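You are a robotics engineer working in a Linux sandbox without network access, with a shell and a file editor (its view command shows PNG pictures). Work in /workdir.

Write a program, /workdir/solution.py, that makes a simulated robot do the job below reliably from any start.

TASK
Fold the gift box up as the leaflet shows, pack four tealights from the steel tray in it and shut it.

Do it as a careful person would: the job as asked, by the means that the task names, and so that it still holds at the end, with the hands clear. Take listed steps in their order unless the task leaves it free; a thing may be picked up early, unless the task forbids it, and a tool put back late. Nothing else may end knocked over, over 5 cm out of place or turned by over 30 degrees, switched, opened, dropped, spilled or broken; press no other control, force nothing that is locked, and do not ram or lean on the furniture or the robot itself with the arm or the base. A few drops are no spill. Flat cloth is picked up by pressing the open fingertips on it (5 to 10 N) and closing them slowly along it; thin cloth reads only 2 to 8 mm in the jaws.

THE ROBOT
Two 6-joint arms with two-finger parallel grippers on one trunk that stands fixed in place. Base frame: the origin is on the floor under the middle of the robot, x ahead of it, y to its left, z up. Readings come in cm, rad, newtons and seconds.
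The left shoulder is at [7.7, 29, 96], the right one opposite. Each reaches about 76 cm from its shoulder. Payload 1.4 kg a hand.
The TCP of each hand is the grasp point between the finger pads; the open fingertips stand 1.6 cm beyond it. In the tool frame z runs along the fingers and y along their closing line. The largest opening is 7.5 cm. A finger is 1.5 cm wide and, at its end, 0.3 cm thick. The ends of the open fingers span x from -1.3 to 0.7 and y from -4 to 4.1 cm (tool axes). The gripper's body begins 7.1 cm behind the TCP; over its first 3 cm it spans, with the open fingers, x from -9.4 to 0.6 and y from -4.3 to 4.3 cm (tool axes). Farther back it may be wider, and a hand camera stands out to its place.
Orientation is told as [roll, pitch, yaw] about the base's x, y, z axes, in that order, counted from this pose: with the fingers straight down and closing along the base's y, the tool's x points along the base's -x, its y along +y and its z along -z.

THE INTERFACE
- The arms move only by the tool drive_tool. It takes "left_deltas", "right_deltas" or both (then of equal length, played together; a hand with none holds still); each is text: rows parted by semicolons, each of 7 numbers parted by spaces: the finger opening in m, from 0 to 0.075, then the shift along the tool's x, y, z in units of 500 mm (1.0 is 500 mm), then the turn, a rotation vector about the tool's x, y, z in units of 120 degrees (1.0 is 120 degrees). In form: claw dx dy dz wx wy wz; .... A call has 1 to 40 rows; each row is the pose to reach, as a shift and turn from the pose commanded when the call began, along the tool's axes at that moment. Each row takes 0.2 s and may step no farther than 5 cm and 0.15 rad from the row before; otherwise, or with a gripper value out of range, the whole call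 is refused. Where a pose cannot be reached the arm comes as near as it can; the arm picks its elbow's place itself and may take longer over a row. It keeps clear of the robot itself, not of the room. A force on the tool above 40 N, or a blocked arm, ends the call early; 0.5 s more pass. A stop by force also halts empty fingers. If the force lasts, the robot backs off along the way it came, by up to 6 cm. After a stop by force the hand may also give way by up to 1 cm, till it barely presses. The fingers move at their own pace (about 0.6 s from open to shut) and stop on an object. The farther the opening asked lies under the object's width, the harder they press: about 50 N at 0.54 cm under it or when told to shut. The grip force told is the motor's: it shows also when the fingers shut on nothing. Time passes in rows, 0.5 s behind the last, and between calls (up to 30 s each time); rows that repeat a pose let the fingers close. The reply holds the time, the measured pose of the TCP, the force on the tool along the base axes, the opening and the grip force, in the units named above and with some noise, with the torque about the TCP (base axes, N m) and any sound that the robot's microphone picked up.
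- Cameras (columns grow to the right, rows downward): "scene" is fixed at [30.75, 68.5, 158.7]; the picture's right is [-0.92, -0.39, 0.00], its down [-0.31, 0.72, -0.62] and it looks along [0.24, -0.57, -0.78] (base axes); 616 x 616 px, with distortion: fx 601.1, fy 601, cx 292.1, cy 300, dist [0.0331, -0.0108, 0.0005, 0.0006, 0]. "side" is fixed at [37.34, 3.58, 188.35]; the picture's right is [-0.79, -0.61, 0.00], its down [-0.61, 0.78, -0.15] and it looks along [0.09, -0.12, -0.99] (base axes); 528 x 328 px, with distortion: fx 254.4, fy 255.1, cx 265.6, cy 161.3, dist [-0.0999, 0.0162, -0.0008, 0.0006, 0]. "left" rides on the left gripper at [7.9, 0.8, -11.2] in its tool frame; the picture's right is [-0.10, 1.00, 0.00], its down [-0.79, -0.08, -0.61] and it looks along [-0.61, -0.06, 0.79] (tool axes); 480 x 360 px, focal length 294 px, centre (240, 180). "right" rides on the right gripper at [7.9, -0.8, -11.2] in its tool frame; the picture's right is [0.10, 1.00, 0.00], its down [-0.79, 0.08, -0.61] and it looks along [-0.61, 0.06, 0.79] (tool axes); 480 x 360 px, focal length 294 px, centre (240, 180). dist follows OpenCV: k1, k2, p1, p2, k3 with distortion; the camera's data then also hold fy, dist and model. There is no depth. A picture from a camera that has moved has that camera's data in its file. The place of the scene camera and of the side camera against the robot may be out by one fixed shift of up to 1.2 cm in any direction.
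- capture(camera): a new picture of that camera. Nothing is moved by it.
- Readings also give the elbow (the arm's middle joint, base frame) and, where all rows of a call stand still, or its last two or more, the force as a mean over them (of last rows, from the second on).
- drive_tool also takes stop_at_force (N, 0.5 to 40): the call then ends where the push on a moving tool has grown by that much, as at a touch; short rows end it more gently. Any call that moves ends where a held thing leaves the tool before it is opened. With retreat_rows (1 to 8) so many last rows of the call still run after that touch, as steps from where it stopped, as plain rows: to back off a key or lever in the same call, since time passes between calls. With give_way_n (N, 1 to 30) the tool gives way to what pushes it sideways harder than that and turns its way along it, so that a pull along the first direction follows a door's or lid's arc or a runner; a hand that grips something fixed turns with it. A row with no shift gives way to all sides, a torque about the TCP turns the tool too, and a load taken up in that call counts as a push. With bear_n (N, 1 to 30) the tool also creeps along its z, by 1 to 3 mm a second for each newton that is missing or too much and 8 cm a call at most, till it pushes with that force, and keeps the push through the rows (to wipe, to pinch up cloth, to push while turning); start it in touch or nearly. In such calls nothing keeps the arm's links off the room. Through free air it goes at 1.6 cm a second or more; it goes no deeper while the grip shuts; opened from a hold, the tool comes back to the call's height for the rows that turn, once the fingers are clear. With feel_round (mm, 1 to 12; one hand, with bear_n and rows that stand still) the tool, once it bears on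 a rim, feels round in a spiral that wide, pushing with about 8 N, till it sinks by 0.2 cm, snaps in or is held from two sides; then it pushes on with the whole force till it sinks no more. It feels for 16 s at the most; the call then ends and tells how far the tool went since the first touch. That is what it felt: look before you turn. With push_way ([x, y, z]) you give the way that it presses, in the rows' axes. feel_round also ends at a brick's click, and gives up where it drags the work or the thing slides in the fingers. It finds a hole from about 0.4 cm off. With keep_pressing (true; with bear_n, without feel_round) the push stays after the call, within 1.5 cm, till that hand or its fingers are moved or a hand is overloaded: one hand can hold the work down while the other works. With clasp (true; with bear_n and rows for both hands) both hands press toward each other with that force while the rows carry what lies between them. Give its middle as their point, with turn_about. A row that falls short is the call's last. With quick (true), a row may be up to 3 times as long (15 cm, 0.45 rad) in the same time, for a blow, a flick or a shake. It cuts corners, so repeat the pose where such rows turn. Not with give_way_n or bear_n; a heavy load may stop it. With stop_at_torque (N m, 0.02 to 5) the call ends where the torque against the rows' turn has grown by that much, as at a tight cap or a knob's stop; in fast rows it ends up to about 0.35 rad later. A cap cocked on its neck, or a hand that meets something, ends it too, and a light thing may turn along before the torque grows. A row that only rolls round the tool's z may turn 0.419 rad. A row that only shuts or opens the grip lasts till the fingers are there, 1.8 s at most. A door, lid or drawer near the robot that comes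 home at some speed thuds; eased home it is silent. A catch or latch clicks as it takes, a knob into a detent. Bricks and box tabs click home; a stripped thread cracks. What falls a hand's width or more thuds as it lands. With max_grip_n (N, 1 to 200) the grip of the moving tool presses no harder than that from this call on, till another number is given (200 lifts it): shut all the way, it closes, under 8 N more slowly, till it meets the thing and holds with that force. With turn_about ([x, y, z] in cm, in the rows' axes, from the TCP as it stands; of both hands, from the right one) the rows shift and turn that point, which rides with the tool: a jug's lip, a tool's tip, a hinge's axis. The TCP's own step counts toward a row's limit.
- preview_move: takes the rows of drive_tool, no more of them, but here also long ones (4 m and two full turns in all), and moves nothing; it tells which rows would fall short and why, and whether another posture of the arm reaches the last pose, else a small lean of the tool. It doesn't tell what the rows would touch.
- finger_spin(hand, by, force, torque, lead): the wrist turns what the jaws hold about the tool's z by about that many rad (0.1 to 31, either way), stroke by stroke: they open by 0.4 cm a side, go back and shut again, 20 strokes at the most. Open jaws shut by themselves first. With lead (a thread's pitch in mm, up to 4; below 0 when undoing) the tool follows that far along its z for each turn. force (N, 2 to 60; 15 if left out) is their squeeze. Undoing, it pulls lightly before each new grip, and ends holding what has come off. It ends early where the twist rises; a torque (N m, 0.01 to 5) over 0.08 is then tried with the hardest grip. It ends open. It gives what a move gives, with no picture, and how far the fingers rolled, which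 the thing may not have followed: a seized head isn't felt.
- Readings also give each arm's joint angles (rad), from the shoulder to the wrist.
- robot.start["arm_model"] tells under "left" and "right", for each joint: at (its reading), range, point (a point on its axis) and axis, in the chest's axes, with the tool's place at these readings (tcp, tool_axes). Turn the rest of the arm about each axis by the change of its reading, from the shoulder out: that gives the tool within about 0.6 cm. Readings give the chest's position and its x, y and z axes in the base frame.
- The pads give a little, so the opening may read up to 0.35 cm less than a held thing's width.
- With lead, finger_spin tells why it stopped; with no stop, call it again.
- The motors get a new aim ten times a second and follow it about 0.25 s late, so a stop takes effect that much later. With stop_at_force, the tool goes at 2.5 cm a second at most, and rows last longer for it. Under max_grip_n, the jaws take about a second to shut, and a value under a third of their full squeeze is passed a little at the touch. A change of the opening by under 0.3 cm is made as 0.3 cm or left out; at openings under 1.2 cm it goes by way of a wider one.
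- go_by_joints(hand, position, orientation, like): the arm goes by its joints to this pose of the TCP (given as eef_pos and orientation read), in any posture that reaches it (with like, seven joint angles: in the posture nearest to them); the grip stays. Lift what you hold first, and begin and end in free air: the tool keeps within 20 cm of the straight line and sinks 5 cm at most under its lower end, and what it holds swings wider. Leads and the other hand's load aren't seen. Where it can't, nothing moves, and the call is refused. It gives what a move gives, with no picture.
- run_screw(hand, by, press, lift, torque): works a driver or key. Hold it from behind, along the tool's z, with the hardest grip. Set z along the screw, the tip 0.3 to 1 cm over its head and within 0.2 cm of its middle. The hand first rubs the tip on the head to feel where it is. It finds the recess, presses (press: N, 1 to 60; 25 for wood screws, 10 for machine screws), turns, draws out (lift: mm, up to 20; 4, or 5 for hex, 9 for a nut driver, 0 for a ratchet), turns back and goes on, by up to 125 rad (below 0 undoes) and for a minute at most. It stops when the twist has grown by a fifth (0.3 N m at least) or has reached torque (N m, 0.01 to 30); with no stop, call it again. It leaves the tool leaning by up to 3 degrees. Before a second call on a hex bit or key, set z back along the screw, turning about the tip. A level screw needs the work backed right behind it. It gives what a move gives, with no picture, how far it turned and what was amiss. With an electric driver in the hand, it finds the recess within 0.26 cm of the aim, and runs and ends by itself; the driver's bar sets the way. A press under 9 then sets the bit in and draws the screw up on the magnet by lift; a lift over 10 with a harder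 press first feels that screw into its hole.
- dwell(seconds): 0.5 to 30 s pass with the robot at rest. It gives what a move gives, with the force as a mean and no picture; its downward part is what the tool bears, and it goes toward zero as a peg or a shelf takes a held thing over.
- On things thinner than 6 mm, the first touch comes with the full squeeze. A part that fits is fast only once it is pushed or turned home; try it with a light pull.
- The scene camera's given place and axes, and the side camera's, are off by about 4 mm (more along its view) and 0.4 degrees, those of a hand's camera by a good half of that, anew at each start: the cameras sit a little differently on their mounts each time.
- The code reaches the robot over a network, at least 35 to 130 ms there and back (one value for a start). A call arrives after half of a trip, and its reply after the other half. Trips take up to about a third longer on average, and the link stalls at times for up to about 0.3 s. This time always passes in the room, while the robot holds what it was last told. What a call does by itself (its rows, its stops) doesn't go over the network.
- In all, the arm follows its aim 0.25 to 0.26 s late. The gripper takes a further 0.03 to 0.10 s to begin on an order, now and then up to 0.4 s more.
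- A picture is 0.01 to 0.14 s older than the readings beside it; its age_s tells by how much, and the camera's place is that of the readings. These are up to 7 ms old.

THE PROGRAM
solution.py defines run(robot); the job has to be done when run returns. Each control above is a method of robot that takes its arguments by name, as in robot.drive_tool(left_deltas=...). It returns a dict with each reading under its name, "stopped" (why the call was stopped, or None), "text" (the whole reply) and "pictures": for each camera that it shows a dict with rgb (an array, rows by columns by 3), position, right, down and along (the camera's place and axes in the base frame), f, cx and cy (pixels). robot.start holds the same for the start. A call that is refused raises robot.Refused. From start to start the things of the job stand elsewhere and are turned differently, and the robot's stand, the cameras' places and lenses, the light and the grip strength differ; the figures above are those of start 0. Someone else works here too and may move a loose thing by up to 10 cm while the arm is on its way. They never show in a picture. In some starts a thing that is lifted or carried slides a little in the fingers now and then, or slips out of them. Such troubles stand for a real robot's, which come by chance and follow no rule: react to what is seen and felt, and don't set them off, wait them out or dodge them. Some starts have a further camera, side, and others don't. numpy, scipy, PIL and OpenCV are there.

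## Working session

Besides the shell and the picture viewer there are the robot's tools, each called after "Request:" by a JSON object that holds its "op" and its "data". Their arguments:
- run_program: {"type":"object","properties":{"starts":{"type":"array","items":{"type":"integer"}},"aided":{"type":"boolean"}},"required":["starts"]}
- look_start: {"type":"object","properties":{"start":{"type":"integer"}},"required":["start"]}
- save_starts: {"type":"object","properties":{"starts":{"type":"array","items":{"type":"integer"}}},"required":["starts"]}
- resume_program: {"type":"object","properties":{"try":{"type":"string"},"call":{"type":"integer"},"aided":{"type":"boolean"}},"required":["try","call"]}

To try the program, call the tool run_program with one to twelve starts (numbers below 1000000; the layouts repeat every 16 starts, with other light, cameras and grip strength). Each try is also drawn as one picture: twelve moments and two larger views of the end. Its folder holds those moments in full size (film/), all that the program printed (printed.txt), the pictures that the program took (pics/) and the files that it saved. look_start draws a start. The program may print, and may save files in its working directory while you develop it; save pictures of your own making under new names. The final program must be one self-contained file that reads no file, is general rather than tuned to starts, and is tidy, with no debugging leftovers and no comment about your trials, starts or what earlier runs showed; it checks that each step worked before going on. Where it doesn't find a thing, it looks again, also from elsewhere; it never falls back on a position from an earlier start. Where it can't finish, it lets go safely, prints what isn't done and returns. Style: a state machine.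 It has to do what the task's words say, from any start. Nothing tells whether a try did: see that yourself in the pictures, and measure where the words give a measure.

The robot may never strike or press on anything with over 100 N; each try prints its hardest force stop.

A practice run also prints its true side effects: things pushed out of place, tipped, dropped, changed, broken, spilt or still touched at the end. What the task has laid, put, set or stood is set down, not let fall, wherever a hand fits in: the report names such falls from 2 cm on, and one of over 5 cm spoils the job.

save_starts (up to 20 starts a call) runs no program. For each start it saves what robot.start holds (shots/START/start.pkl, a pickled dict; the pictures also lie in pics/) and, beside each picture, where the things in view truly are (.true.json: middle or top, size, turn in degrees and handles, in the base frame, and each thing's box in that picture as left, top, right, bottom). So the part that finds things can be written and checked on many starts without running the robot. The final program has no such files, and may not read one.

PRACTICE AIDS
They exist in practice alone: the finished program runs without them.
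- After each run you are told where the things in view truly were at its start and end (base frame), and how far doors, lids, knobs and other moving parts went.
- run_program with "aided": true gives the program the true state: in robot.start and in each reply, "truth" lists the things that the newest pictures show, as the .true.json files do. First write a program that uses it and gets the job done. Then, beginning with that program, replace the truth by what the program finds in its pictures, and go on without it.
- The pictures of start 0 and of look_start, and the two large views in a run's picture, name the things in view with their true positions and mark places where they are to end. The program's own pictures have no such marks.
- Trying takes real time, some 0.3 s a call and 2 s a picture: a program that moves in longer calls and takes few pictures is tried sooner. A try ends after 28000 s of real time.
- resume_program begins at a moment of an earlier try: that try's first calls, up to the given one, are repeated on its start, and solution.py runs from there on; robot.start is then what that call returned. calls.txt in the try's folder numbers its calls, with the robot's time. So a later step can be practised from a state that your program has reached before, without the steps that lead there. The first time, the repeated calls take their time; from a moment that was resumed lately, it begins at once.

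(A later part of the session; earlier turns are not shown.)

```bash
cd /workdir && wc -l src/*.py dev.py && cat src/h_job.py
```

```text
   174 src/a_geometry.py
   122 src/b_box.py
   241 src/c_pictures.py
   297 src/d_belief.py
   304 src/e_arms.py
   437 src/f_folding.py
   237 src/g_packing.py
   255 src/h_job.py
   131 dev.py
  2198 total


# ---------------------------------------------------------------- the state machine

SIDES, WINGS = ("side+", "side-"), ("wing+", "wing-")
PLACES = [np.array([x, y, WAX]) for y in (-2.7, 3.5) for x in (-3.1, 3.1)]  # in the box's frame
TRAY_ASIDE = -39.5  # the y at which the tray is clear of the blank
UPRIGHT = 78  # a side wall that stays at this can be pushed to stand straight
VISITS = 12  # of one state, before the job is given up


class Job(Hands):
    """Each state is a method that does what the belief shows to be lacking, and returns the next."""

    def __init__(self, robot):
        super().__init__(robot)
        self.goal = self.front_hand = self.lid_hand = None
        self.place = self.front_stop = None

    # -- helpers

    def survey(self, turn):
        """Look over the table with all cameras until two of them agree on the box."""
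        belief = self.belief
        for x, y in ((42, 22), (46, 36), (36, 16)):
            for hand, sign in zip(HANDS, (1, -1)):
                self.rise(hand)
                self.parked.discard(hand)
                self.swing(hand, self.arms[hand].viewpoint(np.array([x, sign * y, belief.table]), 45))
            views = [self.view(name) for name in (*self.fixed_cameras, *HANDS)]
            belief.expect_box(belief.search(views, 36, turn), 1.5, 3)
            if sum(belief.see(view) for view in views) >= 2:
                return views
        raise Lost("the box is not to be seen")

    def recover(self, trouble):
        for hand in HANDS:
            if not self.holds_tealight(hand):
                self.let_go(hand)
        self.belief.expect_shift(0.6, 2)
        if isinstance(trouble, Lost):
            self.survey(32)
        self.keep_place(3)

    def raise_side(self, hinges, enough=UPRIGHT):
        cut = min((Section(arm, hinge, along) for arm in self.arms.values() for hinge in hinges
                   for along in (-4, 0, 4)), key=lambda cut: cut.awkwardness + 0.05 * abs(cut.along))
        self.fold_up(cut, WALL, enough)

    def work_at(self, place):
        self.work_place = place
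        self.keep_place(2.2)

    def hold_for_front(self):
        if self.lid_hand not in self.holding:
            arm = self.arms[self.front_hand]
            cut = Section(arm, "front")
            busy = [self.ear_stop(arm, "front ear" + tag, fold) for tag in "+-" for fold in (0, 90, 150)]
            busy += [cut.stop((0, 1.5)), self.sweep_stop(cut, 83, 113)]
            busy += [self.wall_section(arm, hinge).stop((2.5, 3.2)) for hinge in SIDES]
            self.hold_floor(self.lid_hand, [stop.tip for stop in busy])

    def lights_in_box(self):
        """The tealights that show when the right hand looks into the box, in the box's frame."""
        self.approach("right", self.arms["right"].viewpoint(self.belief.box[:3, 3], 35), 7)
        view = self.look("right")
        return [apply(inverse(self.belief.box), point) for point in self.tealights(view)]

    def spare_tealight(self):
        """One that stands outside the box: in the tray, or wherever it has got to."""
        box, tray = self.belief.box, self.tray[:3, 3]
        for point in (tray, tray + (0, 12, 0), (tray + box[:3, 3]) / 2, box[:3, 3] - (0, 10, 0),
                      tray - (10, 0, 0), tray + (8, 0, 0)):
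            self.approach("right", self.arms["right"].viewpoint(point, 36), 7)
            lights = [light for light in self.tealights(self.view("right"))
                      if np.abs(apply(inverse(box), light)[:2]).max() > HALF_LENGTH]
            if lights:
                return min(lights, key=self.arms["right"].radius)
        raise Failed("no more tealights are to be seen")

    def lid_is_shut(self):
        back, lid = self.back_angles()
        return back > 80 and back + lid > 173

    # -- states

    def find_things(self):
        belief = self.belief
        self.park("right")
        views = self.survey(180)
        lights = [light for view in views for light in view.find_tealights(belief.camera(view)[0], belief.table + WAX)]
        self.tray = shift(*np.median(lights, 0)) if lights else shift(belief.box[0, 3], -22, belief.table)
        # The box is worked on between the arms, its lid to one side, no farther out than the blank lay.
        lid_right = belief.box[1, 1] < 0
        self.front_hand, self.lid_hand = HANDS if lid_right else HANDS[::-1]
        ahead = np.concatenate([apply(belief.box, panel.corners)[:, 0] for panel in PANELS.values()])
        x = np.clip(min(ahead.min() + 9, ahead.max() - 10.5), 37.7, 41.5)
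        self.goal = pose(rz(180 * lid_right), (x, 6 if lid_right else -4.5, belief.table))
        return self.move_tray_aside

    def move_tray_aside(self):
        self.locate_tray("right")
        x, _, z = self.tray[:3, 3]
        aside = pose(rz(90 * round(azimuth(self.tray[:, 0]) / 90)), (np.clip(x, 39, 45), TRAY_ASIDE, z))
        if self.tray[1, 3] + TRAY_HALF * np.abs(self.tray[1, :2]).sum() < TRAY_ASIDE + TRAY_HALF + 1.5:
            return self.raise_first_side
        self.slide_tray("right", aside)
        return self.move_tray_aside

    def raise_first_side(self):
        """Far enough to serve as a handle."""
        self.raise_side([hinge for hinge in SIDES if self.belief.angles[hinge] > 8] or SIDES, 55)
        return self.raise_far_side

    def raise_far_side(self):
        hinge = max(SIDES, key=lambda hinge: side_of(hinge) * self.goal[0, 0])
        if self.belief.angles[hinge] < UPRIGHT:
            self.work_at(shift(y=22 - self.goal[1, 3]) @ self.goal)
            self.raise_side([hinge])
        return self.raise_near_side

    def raise_near_side(self):
        self.work_at(self.goal)
        hinge = min(SIDES, key=lambda hinge: side_of(hinge) * self.goal[0, 0])
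        if self.belief.angles[hinge] < UPRIGHT:
            self.raise_side([hinge])
        return self.fold_front_ears

    def fold_front_ears(self):
        self.keep_place(2.2)
        self.hold_for_front()
        for tag in "+-":
            if self.belief.angles["front ear" + tag] < 70:
                self.fold_ear(self.front_hand, "front ear" + tag, 70)
        for hinge in SIDES:
            if self.belief.angles[hinge] < 83:
                self.right_wall(self.front_hand, hinge)
        if min(self.belief.angles["front ear" + tag] for tag in "+-") < 66:
            return self.fold_front_ears
        return self.raise_front_wall

    def raise_front_wall(self):
        front, roll = self.front_angles()
        if front > 25:
            return self.roll_front_wall
        if front + roll < 6:
            self.holding.clear()
            self.kink_rim(self.front_hand)
        else:
            self.hold_for_front()
            self.sweep_front(self.front_hand)
        return self.raise_front_wall

    def roll_front_wall(self):
        front, roll = self.front_angles()
        if front > 82 and roll > 165:
            return self.fold_back_ears
        self.hold_for_front()
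        self.tuck_front(self.front_hand)
        return self.roll_front_wall

    def fold_back_ears(self):
        self.holding.clear()
        self.work_at(self.goal)
        self.hold_front(self.front_hand)
        for tag in "+-":
            if self.belief.angles["back ear" + tag] < 76:
                self.fold_ear(self.lid_hand, "back ear" + tag, 76)
        self.let_go(self.front_hand)
        return self.raise_wings

    def raise_wings(self):
        for hinge in WINGS:
            if self.belief.angles[hinge] < 86:
                self.fold_up(Section(self.arms[self.lid_hand], hinge, 22.5), WING, 86)
        return self.raise_flap

    def raise_flap(self):
        # Only the spring of this crease keeps the lid shut, so it is not laid over.
        self.fold_up(Section(self.arms[self.lid_hand], "flap", aside=2.5), FLAP, 44, 110, 0.5)
        return self.pack

    def pack(self):
        if not self.holds_tealight("right"):
            lights = [p for p in self.lights_in_box() if np.abs(p[:2]).max() < HALF_LENGTH]
            if len(lights) >= 4:
                return self.raise_lid
            rooms = [min([np.linalg.norm(p - place) for p in lights] + [5.6]) for place in PLACES]
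            self.place = PLACES[int(np.argmax(rooms))]
            self.take_tealight("right", self.spare_tealight())
        self.set_tealight("right", self.place)
        return self.pack

    def raise_lid(self):
        back, lid = self.back_angles()
        if back > 33:
            return self.shut_lid
        if self.front_hand not in self.holding:
            self.front_stop = self.stop_front(self.front_hand)
        if on_lid(back, lid, LID)[1] < 1.5:
            self.lift_by_wing(self.lid_hand)
        else:
            self.sweep_lid(self.lid_hand)
        return self.raise_lid

    def shut_lid(self):
        if self.lid_is_shut():
            return self.make_room
        if self.front_hand not in self.holding:
            self.front_stop = self.stop_front(self.front_hand)
            self.approach(self.lid_hand, self.lid_section(self.lid_hand).stop((-21, 22), 15).tip, 7.5)
            self.look(self.lid_hand)
        self.close_lid(self.lid_hand, self.front_stop)
        return self.shut_lid

    def make_room(self):
        self.work_place = None
        if self.tray_home is None:
            return self.check
        edge = self.tray_home[1, 3] + TRAY_HALF * np.abs(self.tray_home[1, :2]).sum()
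        lack = edge + 2 + HALF_LENGTH - self.belief.box[1, 3]
        if lack < 0:
            return self.return_tray
        self.push_box("right", lack + 2)
        return self.make_room

    def return_tray(self):
        self.locate_tray("right")
        distance, angle = apart(self.tray, self.tray_home)
        if distance < 2.5 and np.degrees(angle) < 12:
            return self.check
        self.slide_tray("right", self.tray_home)
        return self.return_tray

    def check(self):
        for hand in HANDS:
            self.park(hand)
        return None


def run(robot):
    job = Job(robot)
    state, trouble, visits = job.find_things, None, Counter()
    while state is not None:
        visits[state] += 1
        if visits[state] > VISITS:
            print(f"Not done: {state.__name__.replace('_', ' ')} and what follows ({trouble}).")
            return
        try:
            if trouble is not None:
                job.recover(trouble)
            state, trouble = state(), None
        except (Failed, robot.Refused) as error:
            trouble = error
    print("Done.")
```

```bash
cd /workdir && cat src/f_folding.py
```

```text
# ---------------------------------------------------------------- deeds of the hands

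PRESS = 19  # with which the inner finger holds the card down


def side_of(name):
    """Of a hinge, along the box's x; of a hand, along the robot's y."""
    return 1 if name.endswith(("+", "left")) else -1


def raised(stop, height, speed=2.5):
    return Stop(shift(z=height) @ stop.tip, stop.gap, speed=speed)


def backed_off(stop, distance, speed=2.5):
    return Stop(stop.tip @ shift(z=-distance), stop.gap, speed=speed)


def clearance(spheres, others):
    distances = np.linalg.norm(spheres[0][:, None] - others[0], axis=2)
    return (distances - spheres[1][:, None] - others[1]).min()


class Hands(Body):
    """What the hands can do to the card, the tray and the tealights."""

    HOVER = (3, 8.5)  # over a crease: clear of a standing wall, and near enough to see it well

    def __init__(self, robot):
        super().__init__(robot)
        self.parked, self.holding = set(), set()
        self.work_place = self.tray = self.tray_home = None

    # -- getting about

    def look(self, hand, *viewpoints):
        """Bring the belief up to date with the hand's camera, from where it is and from further
        viewpoints: card that is seen edge on leaves much in doubt. Returns the last picture."""
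        self.belief.loosen(1.5, *HINGES)
        self.belief.expect_shift(0.3, 0.7)
        views = [self.view(hand)]
        for stop in viewpoints:
            self.move(hand, stop)
            views.append(self.view(hand))
        if not self.belief.see(*views):
            raise Lost("the box is not where it was")
        if self.work_place is not None and not self.box_is_at(self.work_place, 6):
            raise Failed("the box has left its place")
        return views[-1]

    def box_is_at(self, place, tolerance):
        distance, angle = apart(self.belief.box, place)
        return distance < tolerance and np.degrees(angle) < 3 * tolerance

    def rise(self, hand):
        arm = self.arms[hand]
        tops = [apply(m, PANELS[name].corners)[:, 2].max() for name, m in self.belief.poses().items()]
        lack = max(self.belief.table + 11, max(tops) + 4) - arm.aimed_tip[2, 3]
        self.holding.discard(hand)
        if lack > 1:
            self.move(hand, Stop(arm.aimed_tip), Stop(shift(z=lack) @ arm.aimed_tip))

    def park(self, hand):
        if hand not in self.parked:
            self.rise(hand)
            aside = 42 if hand == "left" else -35
            self.swing(hand, pose(attitude(0), (30, aside, self.belief.table + 24)))
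            self.parked.add(hand)

    def approach(self, hand, tip, gap=None):
        """Bring a hand over its work; the other one makes way, unless it holds the box."""
        for other in set(HANDS) - {hand} - self.holding:
            self.park(other)
        self.rise(hand)
        self.parked.discard(hand)
        here = self.arms[hand].aimed_tip
        if self.holding and abs(here[0, 3] - tip[0, 3]) > 7:  # round the other hand
            self.swing(hand, self.arms[hand].reaching((here + tip)[:3, 3] / 2 + (0, 8 * side_of(hand), 2), 0))
        self.swing(hand, tip)
        if gap is not None:
            self.move(hand, Stop(tip, gap), max_grip_n=200)

    def let_go(self, hand):
        arm = self.arms[hand]
        if hand not in self.parked:
            arm.extra, arm.gap = np.zeros(6), arm.opening
            self.move(hand, Stop(arm.tip, min(7.5, arm.opening + 2), speed=1))
            self.rise(hand)

    # -- raising a panel with one hand

    def nick(self, cut, length, angle=0, short=0.0, most=44):
        """Start a crease in a panel that lies nearly flat. With one finger on the card and one on the
        table, the hand closes until the panel is a strut between them; then it tilts and takes it along.
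        The inner finger stops so far `short` of the crease."""
        arm, span, lifted = cut.arm, length + short, min(1, max(0, angle) / 6)
        first, last = 3.15 - length - 0.5 * lifted, span / 2 - length + 0.22 + 0.3 * short

        def level(opening, z=-0.3, press=15, speed=0.5):
            middle = np.interp(opening, (span, span + 1.2), (last, first))
            return cut.stop((middle - 3.75, z), 3.5, OUTER, 7.5, (0, -press), speed, opening, 0)

        def tilted(tilt, less):
            return cut.stop(foot, -tilt, INNER, gap, (0, -PRESS), 0.5, gap - less)

        self.move(arm.hand, level(7.5, 1 + 1.7 * lifted, 0, 2))
        self.settle(arm.hand, 0.2)
        with suppress(Stopped):  # the edge may snap off the finger with a jolt
            self.move(arm.hand, level(7.5, press=0, speed=0.8),
                      *[level(opening) for opening in np.linspace(7.5, span, 12)], level(span), max_grip_n=35)
            foot, gap = cut.where(INNER), arm.opening
            most = next((tilt for tilt in range(most, 30, -4) if arm.posture(tilted(tilt + 3, 0).tip)[1] < 0.1), 30)
            self.move(arm.hand, tilted(-2, 0.35), tilted(4, 0.35), tilted(12, 0.7), tilted(most, 0.7))
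        self.release(cut)

    def release(self, cut):
        """Open, so that the panel springs back, and draw the hand out."""
        arm, foot, lean = cut.arm, cut.where(INNER), cut.lean
        arm.gap = arm.opening
        free = cut.stop(foot + (0, 0.6), max(lean, -15), INNER, 7, speed=1)
        self.move(arm.hand, cut.stop(foot, lean, INNER, arm.gap, (0, -6), 1),
                  cut.stop(foot, lean, INNER, 7, (0, -4), 0.6), free, backed_off(free, 5),
                  cut.stop(self.HOVER, gap=7.5), max_grip_n=200)

    def scoop(self, cut, length, angle, end, seconds):
        """The outer finger takes a raised edge, the inner one climbs the panel's face as they
        close, until the panel stands between them. The hand then turns it on to `end`."""
        arm, depth = cut.arm, length * sin(angle)

        def forked(fold, off=0.0, press=None, speed=0.3):
            gap = min(length * cos(fold) + 0.3, (depth * cos(fold) + CARD) / sin(fold)) + 1.6 * off
            press = np.interp(fold, (25, 60), (16, 5)) if press is None else press
            return cut.stop(on_panels([fold], [length]) - (off, depth), 0, OUTER, min(gap, 7.5), (0, -press),
                            speed, min(gap, 7.5) - 0.3 * (fold > angle), 0)

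        def gripped(fold, gap=0.0, speed=0.6):
            return cut.stop(on_panels([fold], [length - depth], 0), 90 - fold, gap=gap, force=(0, -3), speed=speed)

        self.move(arm.hand, raised(forked(angle, 1.1, 0), depth + 1, 2))
        self.settle(arm.hand)
        folds = [fold for fold in (13, 16, 20, 24, 28, 33, 40, 50, 62, 75) if fold > angle + 1]
        self.move(arm.hand, raised(forked(angle, 1.1, 0), -0.4, 0.8), forked(angle, 1.1, 8, 1),
                  forked(angle, 0.2, 8), forked(angle), *[forked(fold) for fold in folds if fold < 40], max_grip_n=45)
        if arm.squeeze > 3 or angle > 25:
            self.move(arm.hand, *[forked(fold) for fold in folds if fold >= 40], gripped(90, speed=0.3))
            end = next((fold for fold in range(end, 105, -5) if arm.posture(gripped(fold + 3).tip)[1] < 0.1), 105)
            way = np.linspace(90, end, 4)
            with suppress(Stopped):  # the ears may bar the last of the way
                self.move(arm.hand, *[gripped(fold) for fold in way])
            self.wait(seconds)
            self.move(arm.hand, *[gripped(fold, speed=1) for fold in way[-2::-1]])
        arm.gap = arm.opening
        free = Stop(arm.tip, 7, speed=1)
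        self.move(arm.hand, raised(free, 0.3, 1), raised(free, 6), cut.stop(self.HOVER, gap=7.5), max_grip_n=200)

    def flatten(self, cut, length, angle, least, seconds):
        """Lay a standing panel over on the card, so that it springs back to about upright."""
        hand, inside = cut.arm.hand, min(4.8, 6.6 - length * cos(angle))
        self.move(hand, cut.stop((inside, length * sin(angle) + 1.3), 0, INNER, 7.5, speed=2))
        self.settle(hand)
        self.move(hand, cut.stop((inside, -0.4), 0, INNER, 7.5, speed=0.8),
                  cut.stop((inside, -0.4), 0, INNER, 7.5, (0, -10), 1, share=0.5))
        foot = cut.where(INNER)
        start = foot[0] + length * cos(angle - 5)
        stops = [cut.stop(foot, -tilt, INNER, gap, (push, -PRESS - push / 4), 0.6) for tilt, gap, push in zip(
            (5, 19, 32, 34, 34), np.linspace(start, least, 5), (0, 0, 2, 6, 8))]
        with suppress(Stopped):
            self.move(hand, cut.stop(foot, 0, INNER, 7.5, (0, -PRESS), 1), *stops, max_grip_n=25)
        self.wait(seconds)
        self.release(cut)

    def fold_up(self, cut, length, enough, end=140, seconds=4):
        """Fold a panel, round after round, until it stays at about `enough`.
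        Card springs back, so it is turned as far as `end` and held there for some `seconds`."""
        hand, hinge, belief, flattened = cut.arm.hand, cut.hinge, self.belief, 0
        ears = [name for name in HINGES if PANELS[name].parent == hinge]
        for attempt in range(8):
            if self.keep_place(2.2) or not attempt:
                self.approach(hand, cut.stop((2, 14)).tip, 7.5)
                self.look(hand)
                self.look(hand, cut.stop((-3.5, 8.5)))
            angle = belief.angles[hinge]
            if angle >= enough - 5 * flattened:
                return
            if angle < 14:
                belief.expect_fold(hinge, angle + 14, angle)
                self.nick(cut, length, angle)
            elif angle < 54:
                belief.expect_fold(hinge, 0.5 * end, angle)
                self.scoop(cut, length, angle, end, seconds)
            elif flattened < 2:
                belief.expect_fold(hinge, 87, angle)
                for ear in ears:  # they meet the table and are bent back
                    belief.expect_angle(ear, belief.angles[ear] - 12, 10)
                self.flatten(cut, length, angle, 1.5 - 0.3 * flattened, seconds + 4 * flattened)
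                flattened += 1
            self.look(hand, cut.stop((-3.5, 8.5)))
            if flattened and belief.angles[hinge] >= enough - 5 * flattened:
                return
        raise Failed(f"the {hinge} does not stay up")

    def wall_section(self, arm, hinge):
        return Section(arm, hinge, -5.5, [(2, 0)])

    def right_wall(self, hand, hinge):
        """Push a side wall that has sagged outward back past the upright."""
        cut = self.wall_section(self.arms[hand], hinge)
        edge = -WALL * cos(min(90, self.belief.angles[hinge]))

        def stop(x, z, speed=2.5):
            return cut.stop((x, z), 0, OUTER, 4, speed=speed)

        self.approach(hand, stop(edge - 1.5, 11).tip, 4)
        self.belief.expect_fold(hinge, 85)
        self.move(hand, stop(edge - 1.5, 7), stop(edge - 1.5, 3.2), stop(edge - 0.5, 3.2))
        self.trace(hand, [stop(-0.2, 3.2, 1)], [stop(0.5, 3.2, 1)])
        self.wait(5)
        self.move(hand, stop(-1.7, 3.2, 1), stop(-1.7, 10))
        self.look(hand, cut.stop((-4, 10)))

    # -- moving and holding the box

    def keep_place(self, tolerance):
        """Bring the box back to where it is worked on, if it has strayed. Returns whether it had."""
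        place = self.work_place
        if place is None or self.box_is_at(place, tolerance):
            return False
        self.work_place = None
        try:
            self.carry(place)
        finally:
            self.work_place = place
        if not self.box_is_at(place, 3):
            raise Failed("the box has not come to its place")
        return True

    def carry(self, goal):
        """Take the box by a standing side wall and slide it to a place."""
        belief = self.belief
        for holder in list(self.holding):
            self.let_go(holder)

        def cost(cut):
            there = goal @ inverse(belief.box) @ cut.stop((0, 1.8)).tip
            return cut.awkwardness + cut.arm.awkwardness(there) + 0.05 * abs(cut.along - 2)

        cut = min((Section(arm, hinge, along, [(0, 0)]) for arm in self.arms.values()
                   for hinge in ("side+", "side-") if belief.angles[hinge] > 50
                   for along in (-4, 0, 4)), key=cost)
        hand, arm = cut.arm.hand, cut.arm
        self.approach(hand, cut.stop((0, 10)).tip, 4)
        self.look(hand)
        fold = belief.angles[cut.hinge]
        grasp = cut.stop(on_panels([fold], [1.7], 0), gap=4 + 4 * abs(cos(fold)), speed=1.5)
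        self.move(hand, raised(grasp, 7), raised(grasp, 4), grasp)
        self.settle(hand)
        self.grip(hand, 0, 40)
        if arm.opening > 0.8:
            raise Failed("the side wall is not between the fingers")
        held, end = inverse(arm.tip) @ belief.box, Stop(goal @ inverse(belief.box) @ grasp.tip, 0)
        try:
            self.move(hand, raised(Stop(grasp.tip), 0.3), raised(end, 0.3, 1.5), end, through=False)
            self.settle(hand)
        finally:
            belief.expect_box(arm.tip @ held, 1.0, 4)
            belief.loosen(3, cut.hinge)
        self.move(hand, Stop(end.tip, grasp.gap), Stop(end.tip), raised(Stop(end.tip), 9))
        self.look(hand)

    def hold_floor(self, hand, busy):
        """Press the floor down with shut fingers, leaning away from the other hand's `busy` poses."""
        arm, belief = self.arms[hand], self.belief
        other = next(a for a in self.arms.values() if a is not arm)
        taken = [np.concatenate(part) for part in zip(
            *[belief.arm_spheres(other.hand, other.posture(tip)[0]) for tip in busy])]
        card = np.vstack([apply(m, PANELS[name].samples) for name, m in belief.poses().items()])
        card = card[card[:, 2] > belief.table + 1]
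        choices = []
        for x, roll, toward, lean in product((-3, 0, 3), (-90, -45, 0, 45, 90), range(-60, 61, 30), (20, 35)):
            point = apply(belief.box, (x, 6, 0.2))
            tip = pose(attitude(arm.bearing(point) + roll, lean, toward - roll), point)
            q, shortfall = arm.posture(tip)
            centres, radii = belief.arm_spheres(hand, q)
            room = min(clearance((centres[1:], radii[1:]), (card, 0)),
                       (centres[3:, 2] - radii[3:]).min() - belief.table)
            choices.append((min(clearance((centres, radii), taken), 4) + 2 * min(room, 1.5)
                            - 5 * shortfall - 0.02 * lean - 0.005 * abs(roll), inverse(belief.box) @ tip))
        grasp = max(choices, key=lambda choice: choice[0])[1]
        self.approach(hand, shift(z=11) @ belief.box @ grasp, 0)
        self.look(hand)
        tip = belief.box @ grasp
        self.move(hand, Stop(shift(z=8) @ tip), Stop(shift(z=2) @ tip), Stop(tip, speed=1),
                  Stop(tip, force=(0, 0, -22)))
        self.holding.add(hand)

    def hold_front(self, hand):
        """Take the rolled front wall between the fingers."""
        cut = Section(self.arms[hand], "front")
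        self.approach(hand, cut.stop((0.33, 10)).tip, 4)
        self.look(hand)
        self.move(hand, cut.stop((0.33, 8), gap=4), cut.stop((0.33, 1.5), gap=4))
        self.settle(hand)
        grasp = cut.stop((0.33, 1.5))
        self.move(hand, grasp, grasp, cut.stop((0.33, 1.5), force=(0, -5)), max_grip_n=30)
        self.belief.expect_shift(0.3, 1.5)
        self.holding.add(hand)

    # -- the ears

    def ear_stop(self, arm, hinge, fold, off=0.0):
        """A fingertip low on an ear's outer face, where the side wall bears the push best."""
        belief, side, end = self.belief, side_of(hinge), -1 if "front" in hinge else 1
        ear = panel_poses(belief.box, {**belief.angles, hinge: fold})[hinge]
        length = np.ptp(PANELS[hinge].corners[:, 1])
        point = apply(ear, (side * (HALF_WIDTH + 1), end * (EAR_CREASE + 0.7 * length), -off))
        point[2] = belief.table + 1.2
        outward, away, bearing = azimuth(-ear[:3, 2]), azimuth(end * belief.box[:3, 1]), arm.bearing(point)
        wanted = wrap(away - bearing) + (wrap(outward - away) if fold > 90 else 0)
        yaw = bearing + np.clip(wanted, -108, 108)
        lean = np.interp(fold, (110, 135), (0, 22)) * sin(min(90, 1.5 * abs(bearing + wanted - yaw)))
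        gap = np.interp(fold, (100, 120), (4, 0))
        finger = np.sign(side * belief.box[:3, 0] @ attitude(away)[:, 1])
        return Stop(pose(attitude(yaw, lean, outward + 180 - yaw), point) @ shift(-0.7, -finger * gap / 2),
                    gap, speed=1.5)

    def over_end(self, hand, hinge):
        """A viewpoint that shows one end of the box from aslant."""
        point = apply(self.belief.box, (0, -9 if "front" in hinge else 9, 2))
        return Stop(self.arms[hand].viewpoint(point, 27), speed=4)

    def fold_ear(self, hand, hinge, enough):
        """Sweep an ear inward, far past its place, until it stays at `enough`."""
        arm, belief = self.arms[hand], self.belief

        def stop(fold, off=0.0):
            return self.ear_stop(arm, hinge, fold, off)

        self.approach(hand, raised(stop(belief.angles[hinge], 1.5), 10).tip, 4)
        belief.expect_fold(hinge, belief.angles[hinge], -30)
        self.look(hand)
        for end in (155, 162, 166):
            angle = belief.angles[hinge]
            if angle >= enough:
                return
            belief.expect_fold(hinge, 85, angle)
            belief.loosen(6, PANELS[hinge].parent)
            self.move(hand, raised(stop(angle, 1.5), 8), raised(stop(angle, 1.5), 5), stop(angle, 1.5))
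            self.settle(hand)
            folds = [fold for fold in (15, 40, 65, 90, 112, 134, end) if fold > angle + 5]
            self.trace(hand, *[[stop(fold - 10), stop(fold)] for fold in folds], [stop(end)])
            self.wait(2)
            self.move(hand, stop(end - 20), stop(115), stop(95), raised(stop(95), 9))
            self.look(hand, self.over_end(hand, hinge))
        if belief.angles[hinge] < enough:
            raise Failed(f"the {hinge} does not stay in")

    # -- the double front wall

    # Pairs of the front wall's angle and the roll over its rim, as the three creases share them
    # when the inner wall is pushed near its end.
    ROLL_WAY = ((15, 10), (30, 14), (46, 20), (62, 28), (74, 38), (78, 55), (79, 75), (81, 95),
                (83, 113), (85, 130))

    def front_angles(self):
        angles = self.belief.angles
        return angles["front"], angles["rim"] + angles["inner"]

    def expect_front(self, *pairs):
        self.belief.guesses = [{"front": front, "rim": 0.5 * roll, "inner": 0.5 * roll} for front, roll in pairs]
        self.belief.loosen(5, "front ear+", "front ear-", "side+", "side-")
        self.belief.expect_shift(0.4, 1.5)

    def sweep_stop(self, cut, front, roll):
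        lean = np.interp(front + roll, (150, 200), (55, 30))
        return cut.stop(on_inner_wall(front, roll, 3.5), lean, OUTER, 7.5, 1.5 * heading(front + roll + 90), 1.5)

    def kink_rim(self, hand):
        """Raise the inner wall's end off the table. The crease that is bent first stays the softer
        one, and the tabs only reach their slots if that is the one next to the front wall."""
        cut = Section(self.arms[hand], "rim", aside=1.5)
        self.approach(hand, cut.stop((-1, 11)).tip, 7.5)
        self.look(hand)
        self.belief.guesses = [{"rim": rim, "inner": 0} for rim in (12, 0)]
        self.belief.expect_shift(0.8, 2)
        self.nick(cut, RIM + INNER_WALL, sum(self.front_angles()), 0.6, 30)
        self.look(hand, cut.stop((-6, 8.5)))

    def sweep_front(self, hand):
        """Slide a finger under the inner wall's end and sweep the whole front up and over."""
        cut = Section(self.arms[hand], "front")
        self.approach(hand, cut.stop((-6, 11)).tip, 7.5)
        self.look(hand)

        def under(x, z, force=(0, 0), speed=1.0):
            return cut.stop((x, z), 55, OUTER, 7.5, force, speed)

        self.expect_front((47, 50), (47, 15), (0, 5), (25, 25), (70, 60), (55, 85))
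        self.move(hand, under(-12.5, 5, speed=3), under(-11.5, 1.2, speed=1.5))
        self.settle(hand)
        self.move(hand, under(-11.5, 0.25, (0, -4)))
        self.trace(hand, [under(-9.5, 0.25, (2, -4))], [under(-8.4, 0.25, (2, -4))], limit=3)
        self.trace(hand, *[[self.sweep_stop(cut, *pair)] for pair in self.ROLL_WAY[:-1]], limit=5)
        self.wait(3)
        self.move(hand, cut.stop(on_inner_wall(75, 75, 3.5), 45, OUTER, 7.5, speed=1.5),
                  cut.stop(on_inner_wall(55, 50, 3.5, 2), 45, OUTER, 7.5), cut.stop((-8, 13), gap=7.5))
        self.look(hand, cut.stop((0, 13)))

    def tuck_front(self, hand):
        """Roll the inner wall down with one finger while the other backs the front wall,
        then squeeze the two walls together at their feet, so that the tabs take."""
        cut = Section(self.arms[hand], "front")
        self.approach(hand, cut.stop((-5, 14)).tip, 5)
        self.look(hand)
        start = self.front_angles()

        def astride(front, roll, off=0.2, push=2.0):
            lean = np.interp(roll, (55, 80, 97, 113, 130), (50, 40, 30, 20, 12))
            point, outward = on_inner_wall(front, roll, 3.6, off), heading(front - 90)
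            gap = ((point - [0, CARD / 2]) @ outward - CARD / 2) / (outward @ [cos(lean), sin(lean)])
            gap = np.clip(gap, 4.5 if roll < 95 else 3.3, 7.5)
            return cut.stop(point, lean, INNER, gap, push * heading(min(front + roll + 100, 265)), 1 if push else 2)

        def at_foot(z, gap, force, lean=0, x=-0.1):
            return cut.stop((x, z), lean, OUTER, gap, force, 1)

        self.expect_front((90, 180), (53, 86), (70, 60), (50, 50), (70, 115), start)
        self.move(hand, astride(*start, 3, 0), astride(*start, 1, 0))
        self.settle(hand)
        self.trace(hand, *[[astride(*pair)] for pair in self.ROLL_WAY if pair[1] > min(start[1] + 5, 110)],
                   *[[at_foot(z, 3.3, (0, -2), 5, -0.3)] for z in (1.8, 0.9, 0.3, 0.2)], limit=6.5)
        for gap in (2.4, 1.8, 1.2, 0):
            self.move(hand, *[at_foot(0.35, gap, (1, -1))] * 2)
        self.trace(hand, *[[at_foot(0.35, 0, (2, 0), x=0.4)]] * 2, limit=6)
        self.move(hand, cut.stop((0.4, 1), gap=3, speed=1.5), cut.stop((0.4, 11), gap=3))
        self.look(hand, cut.stop((-7, 12)))
```

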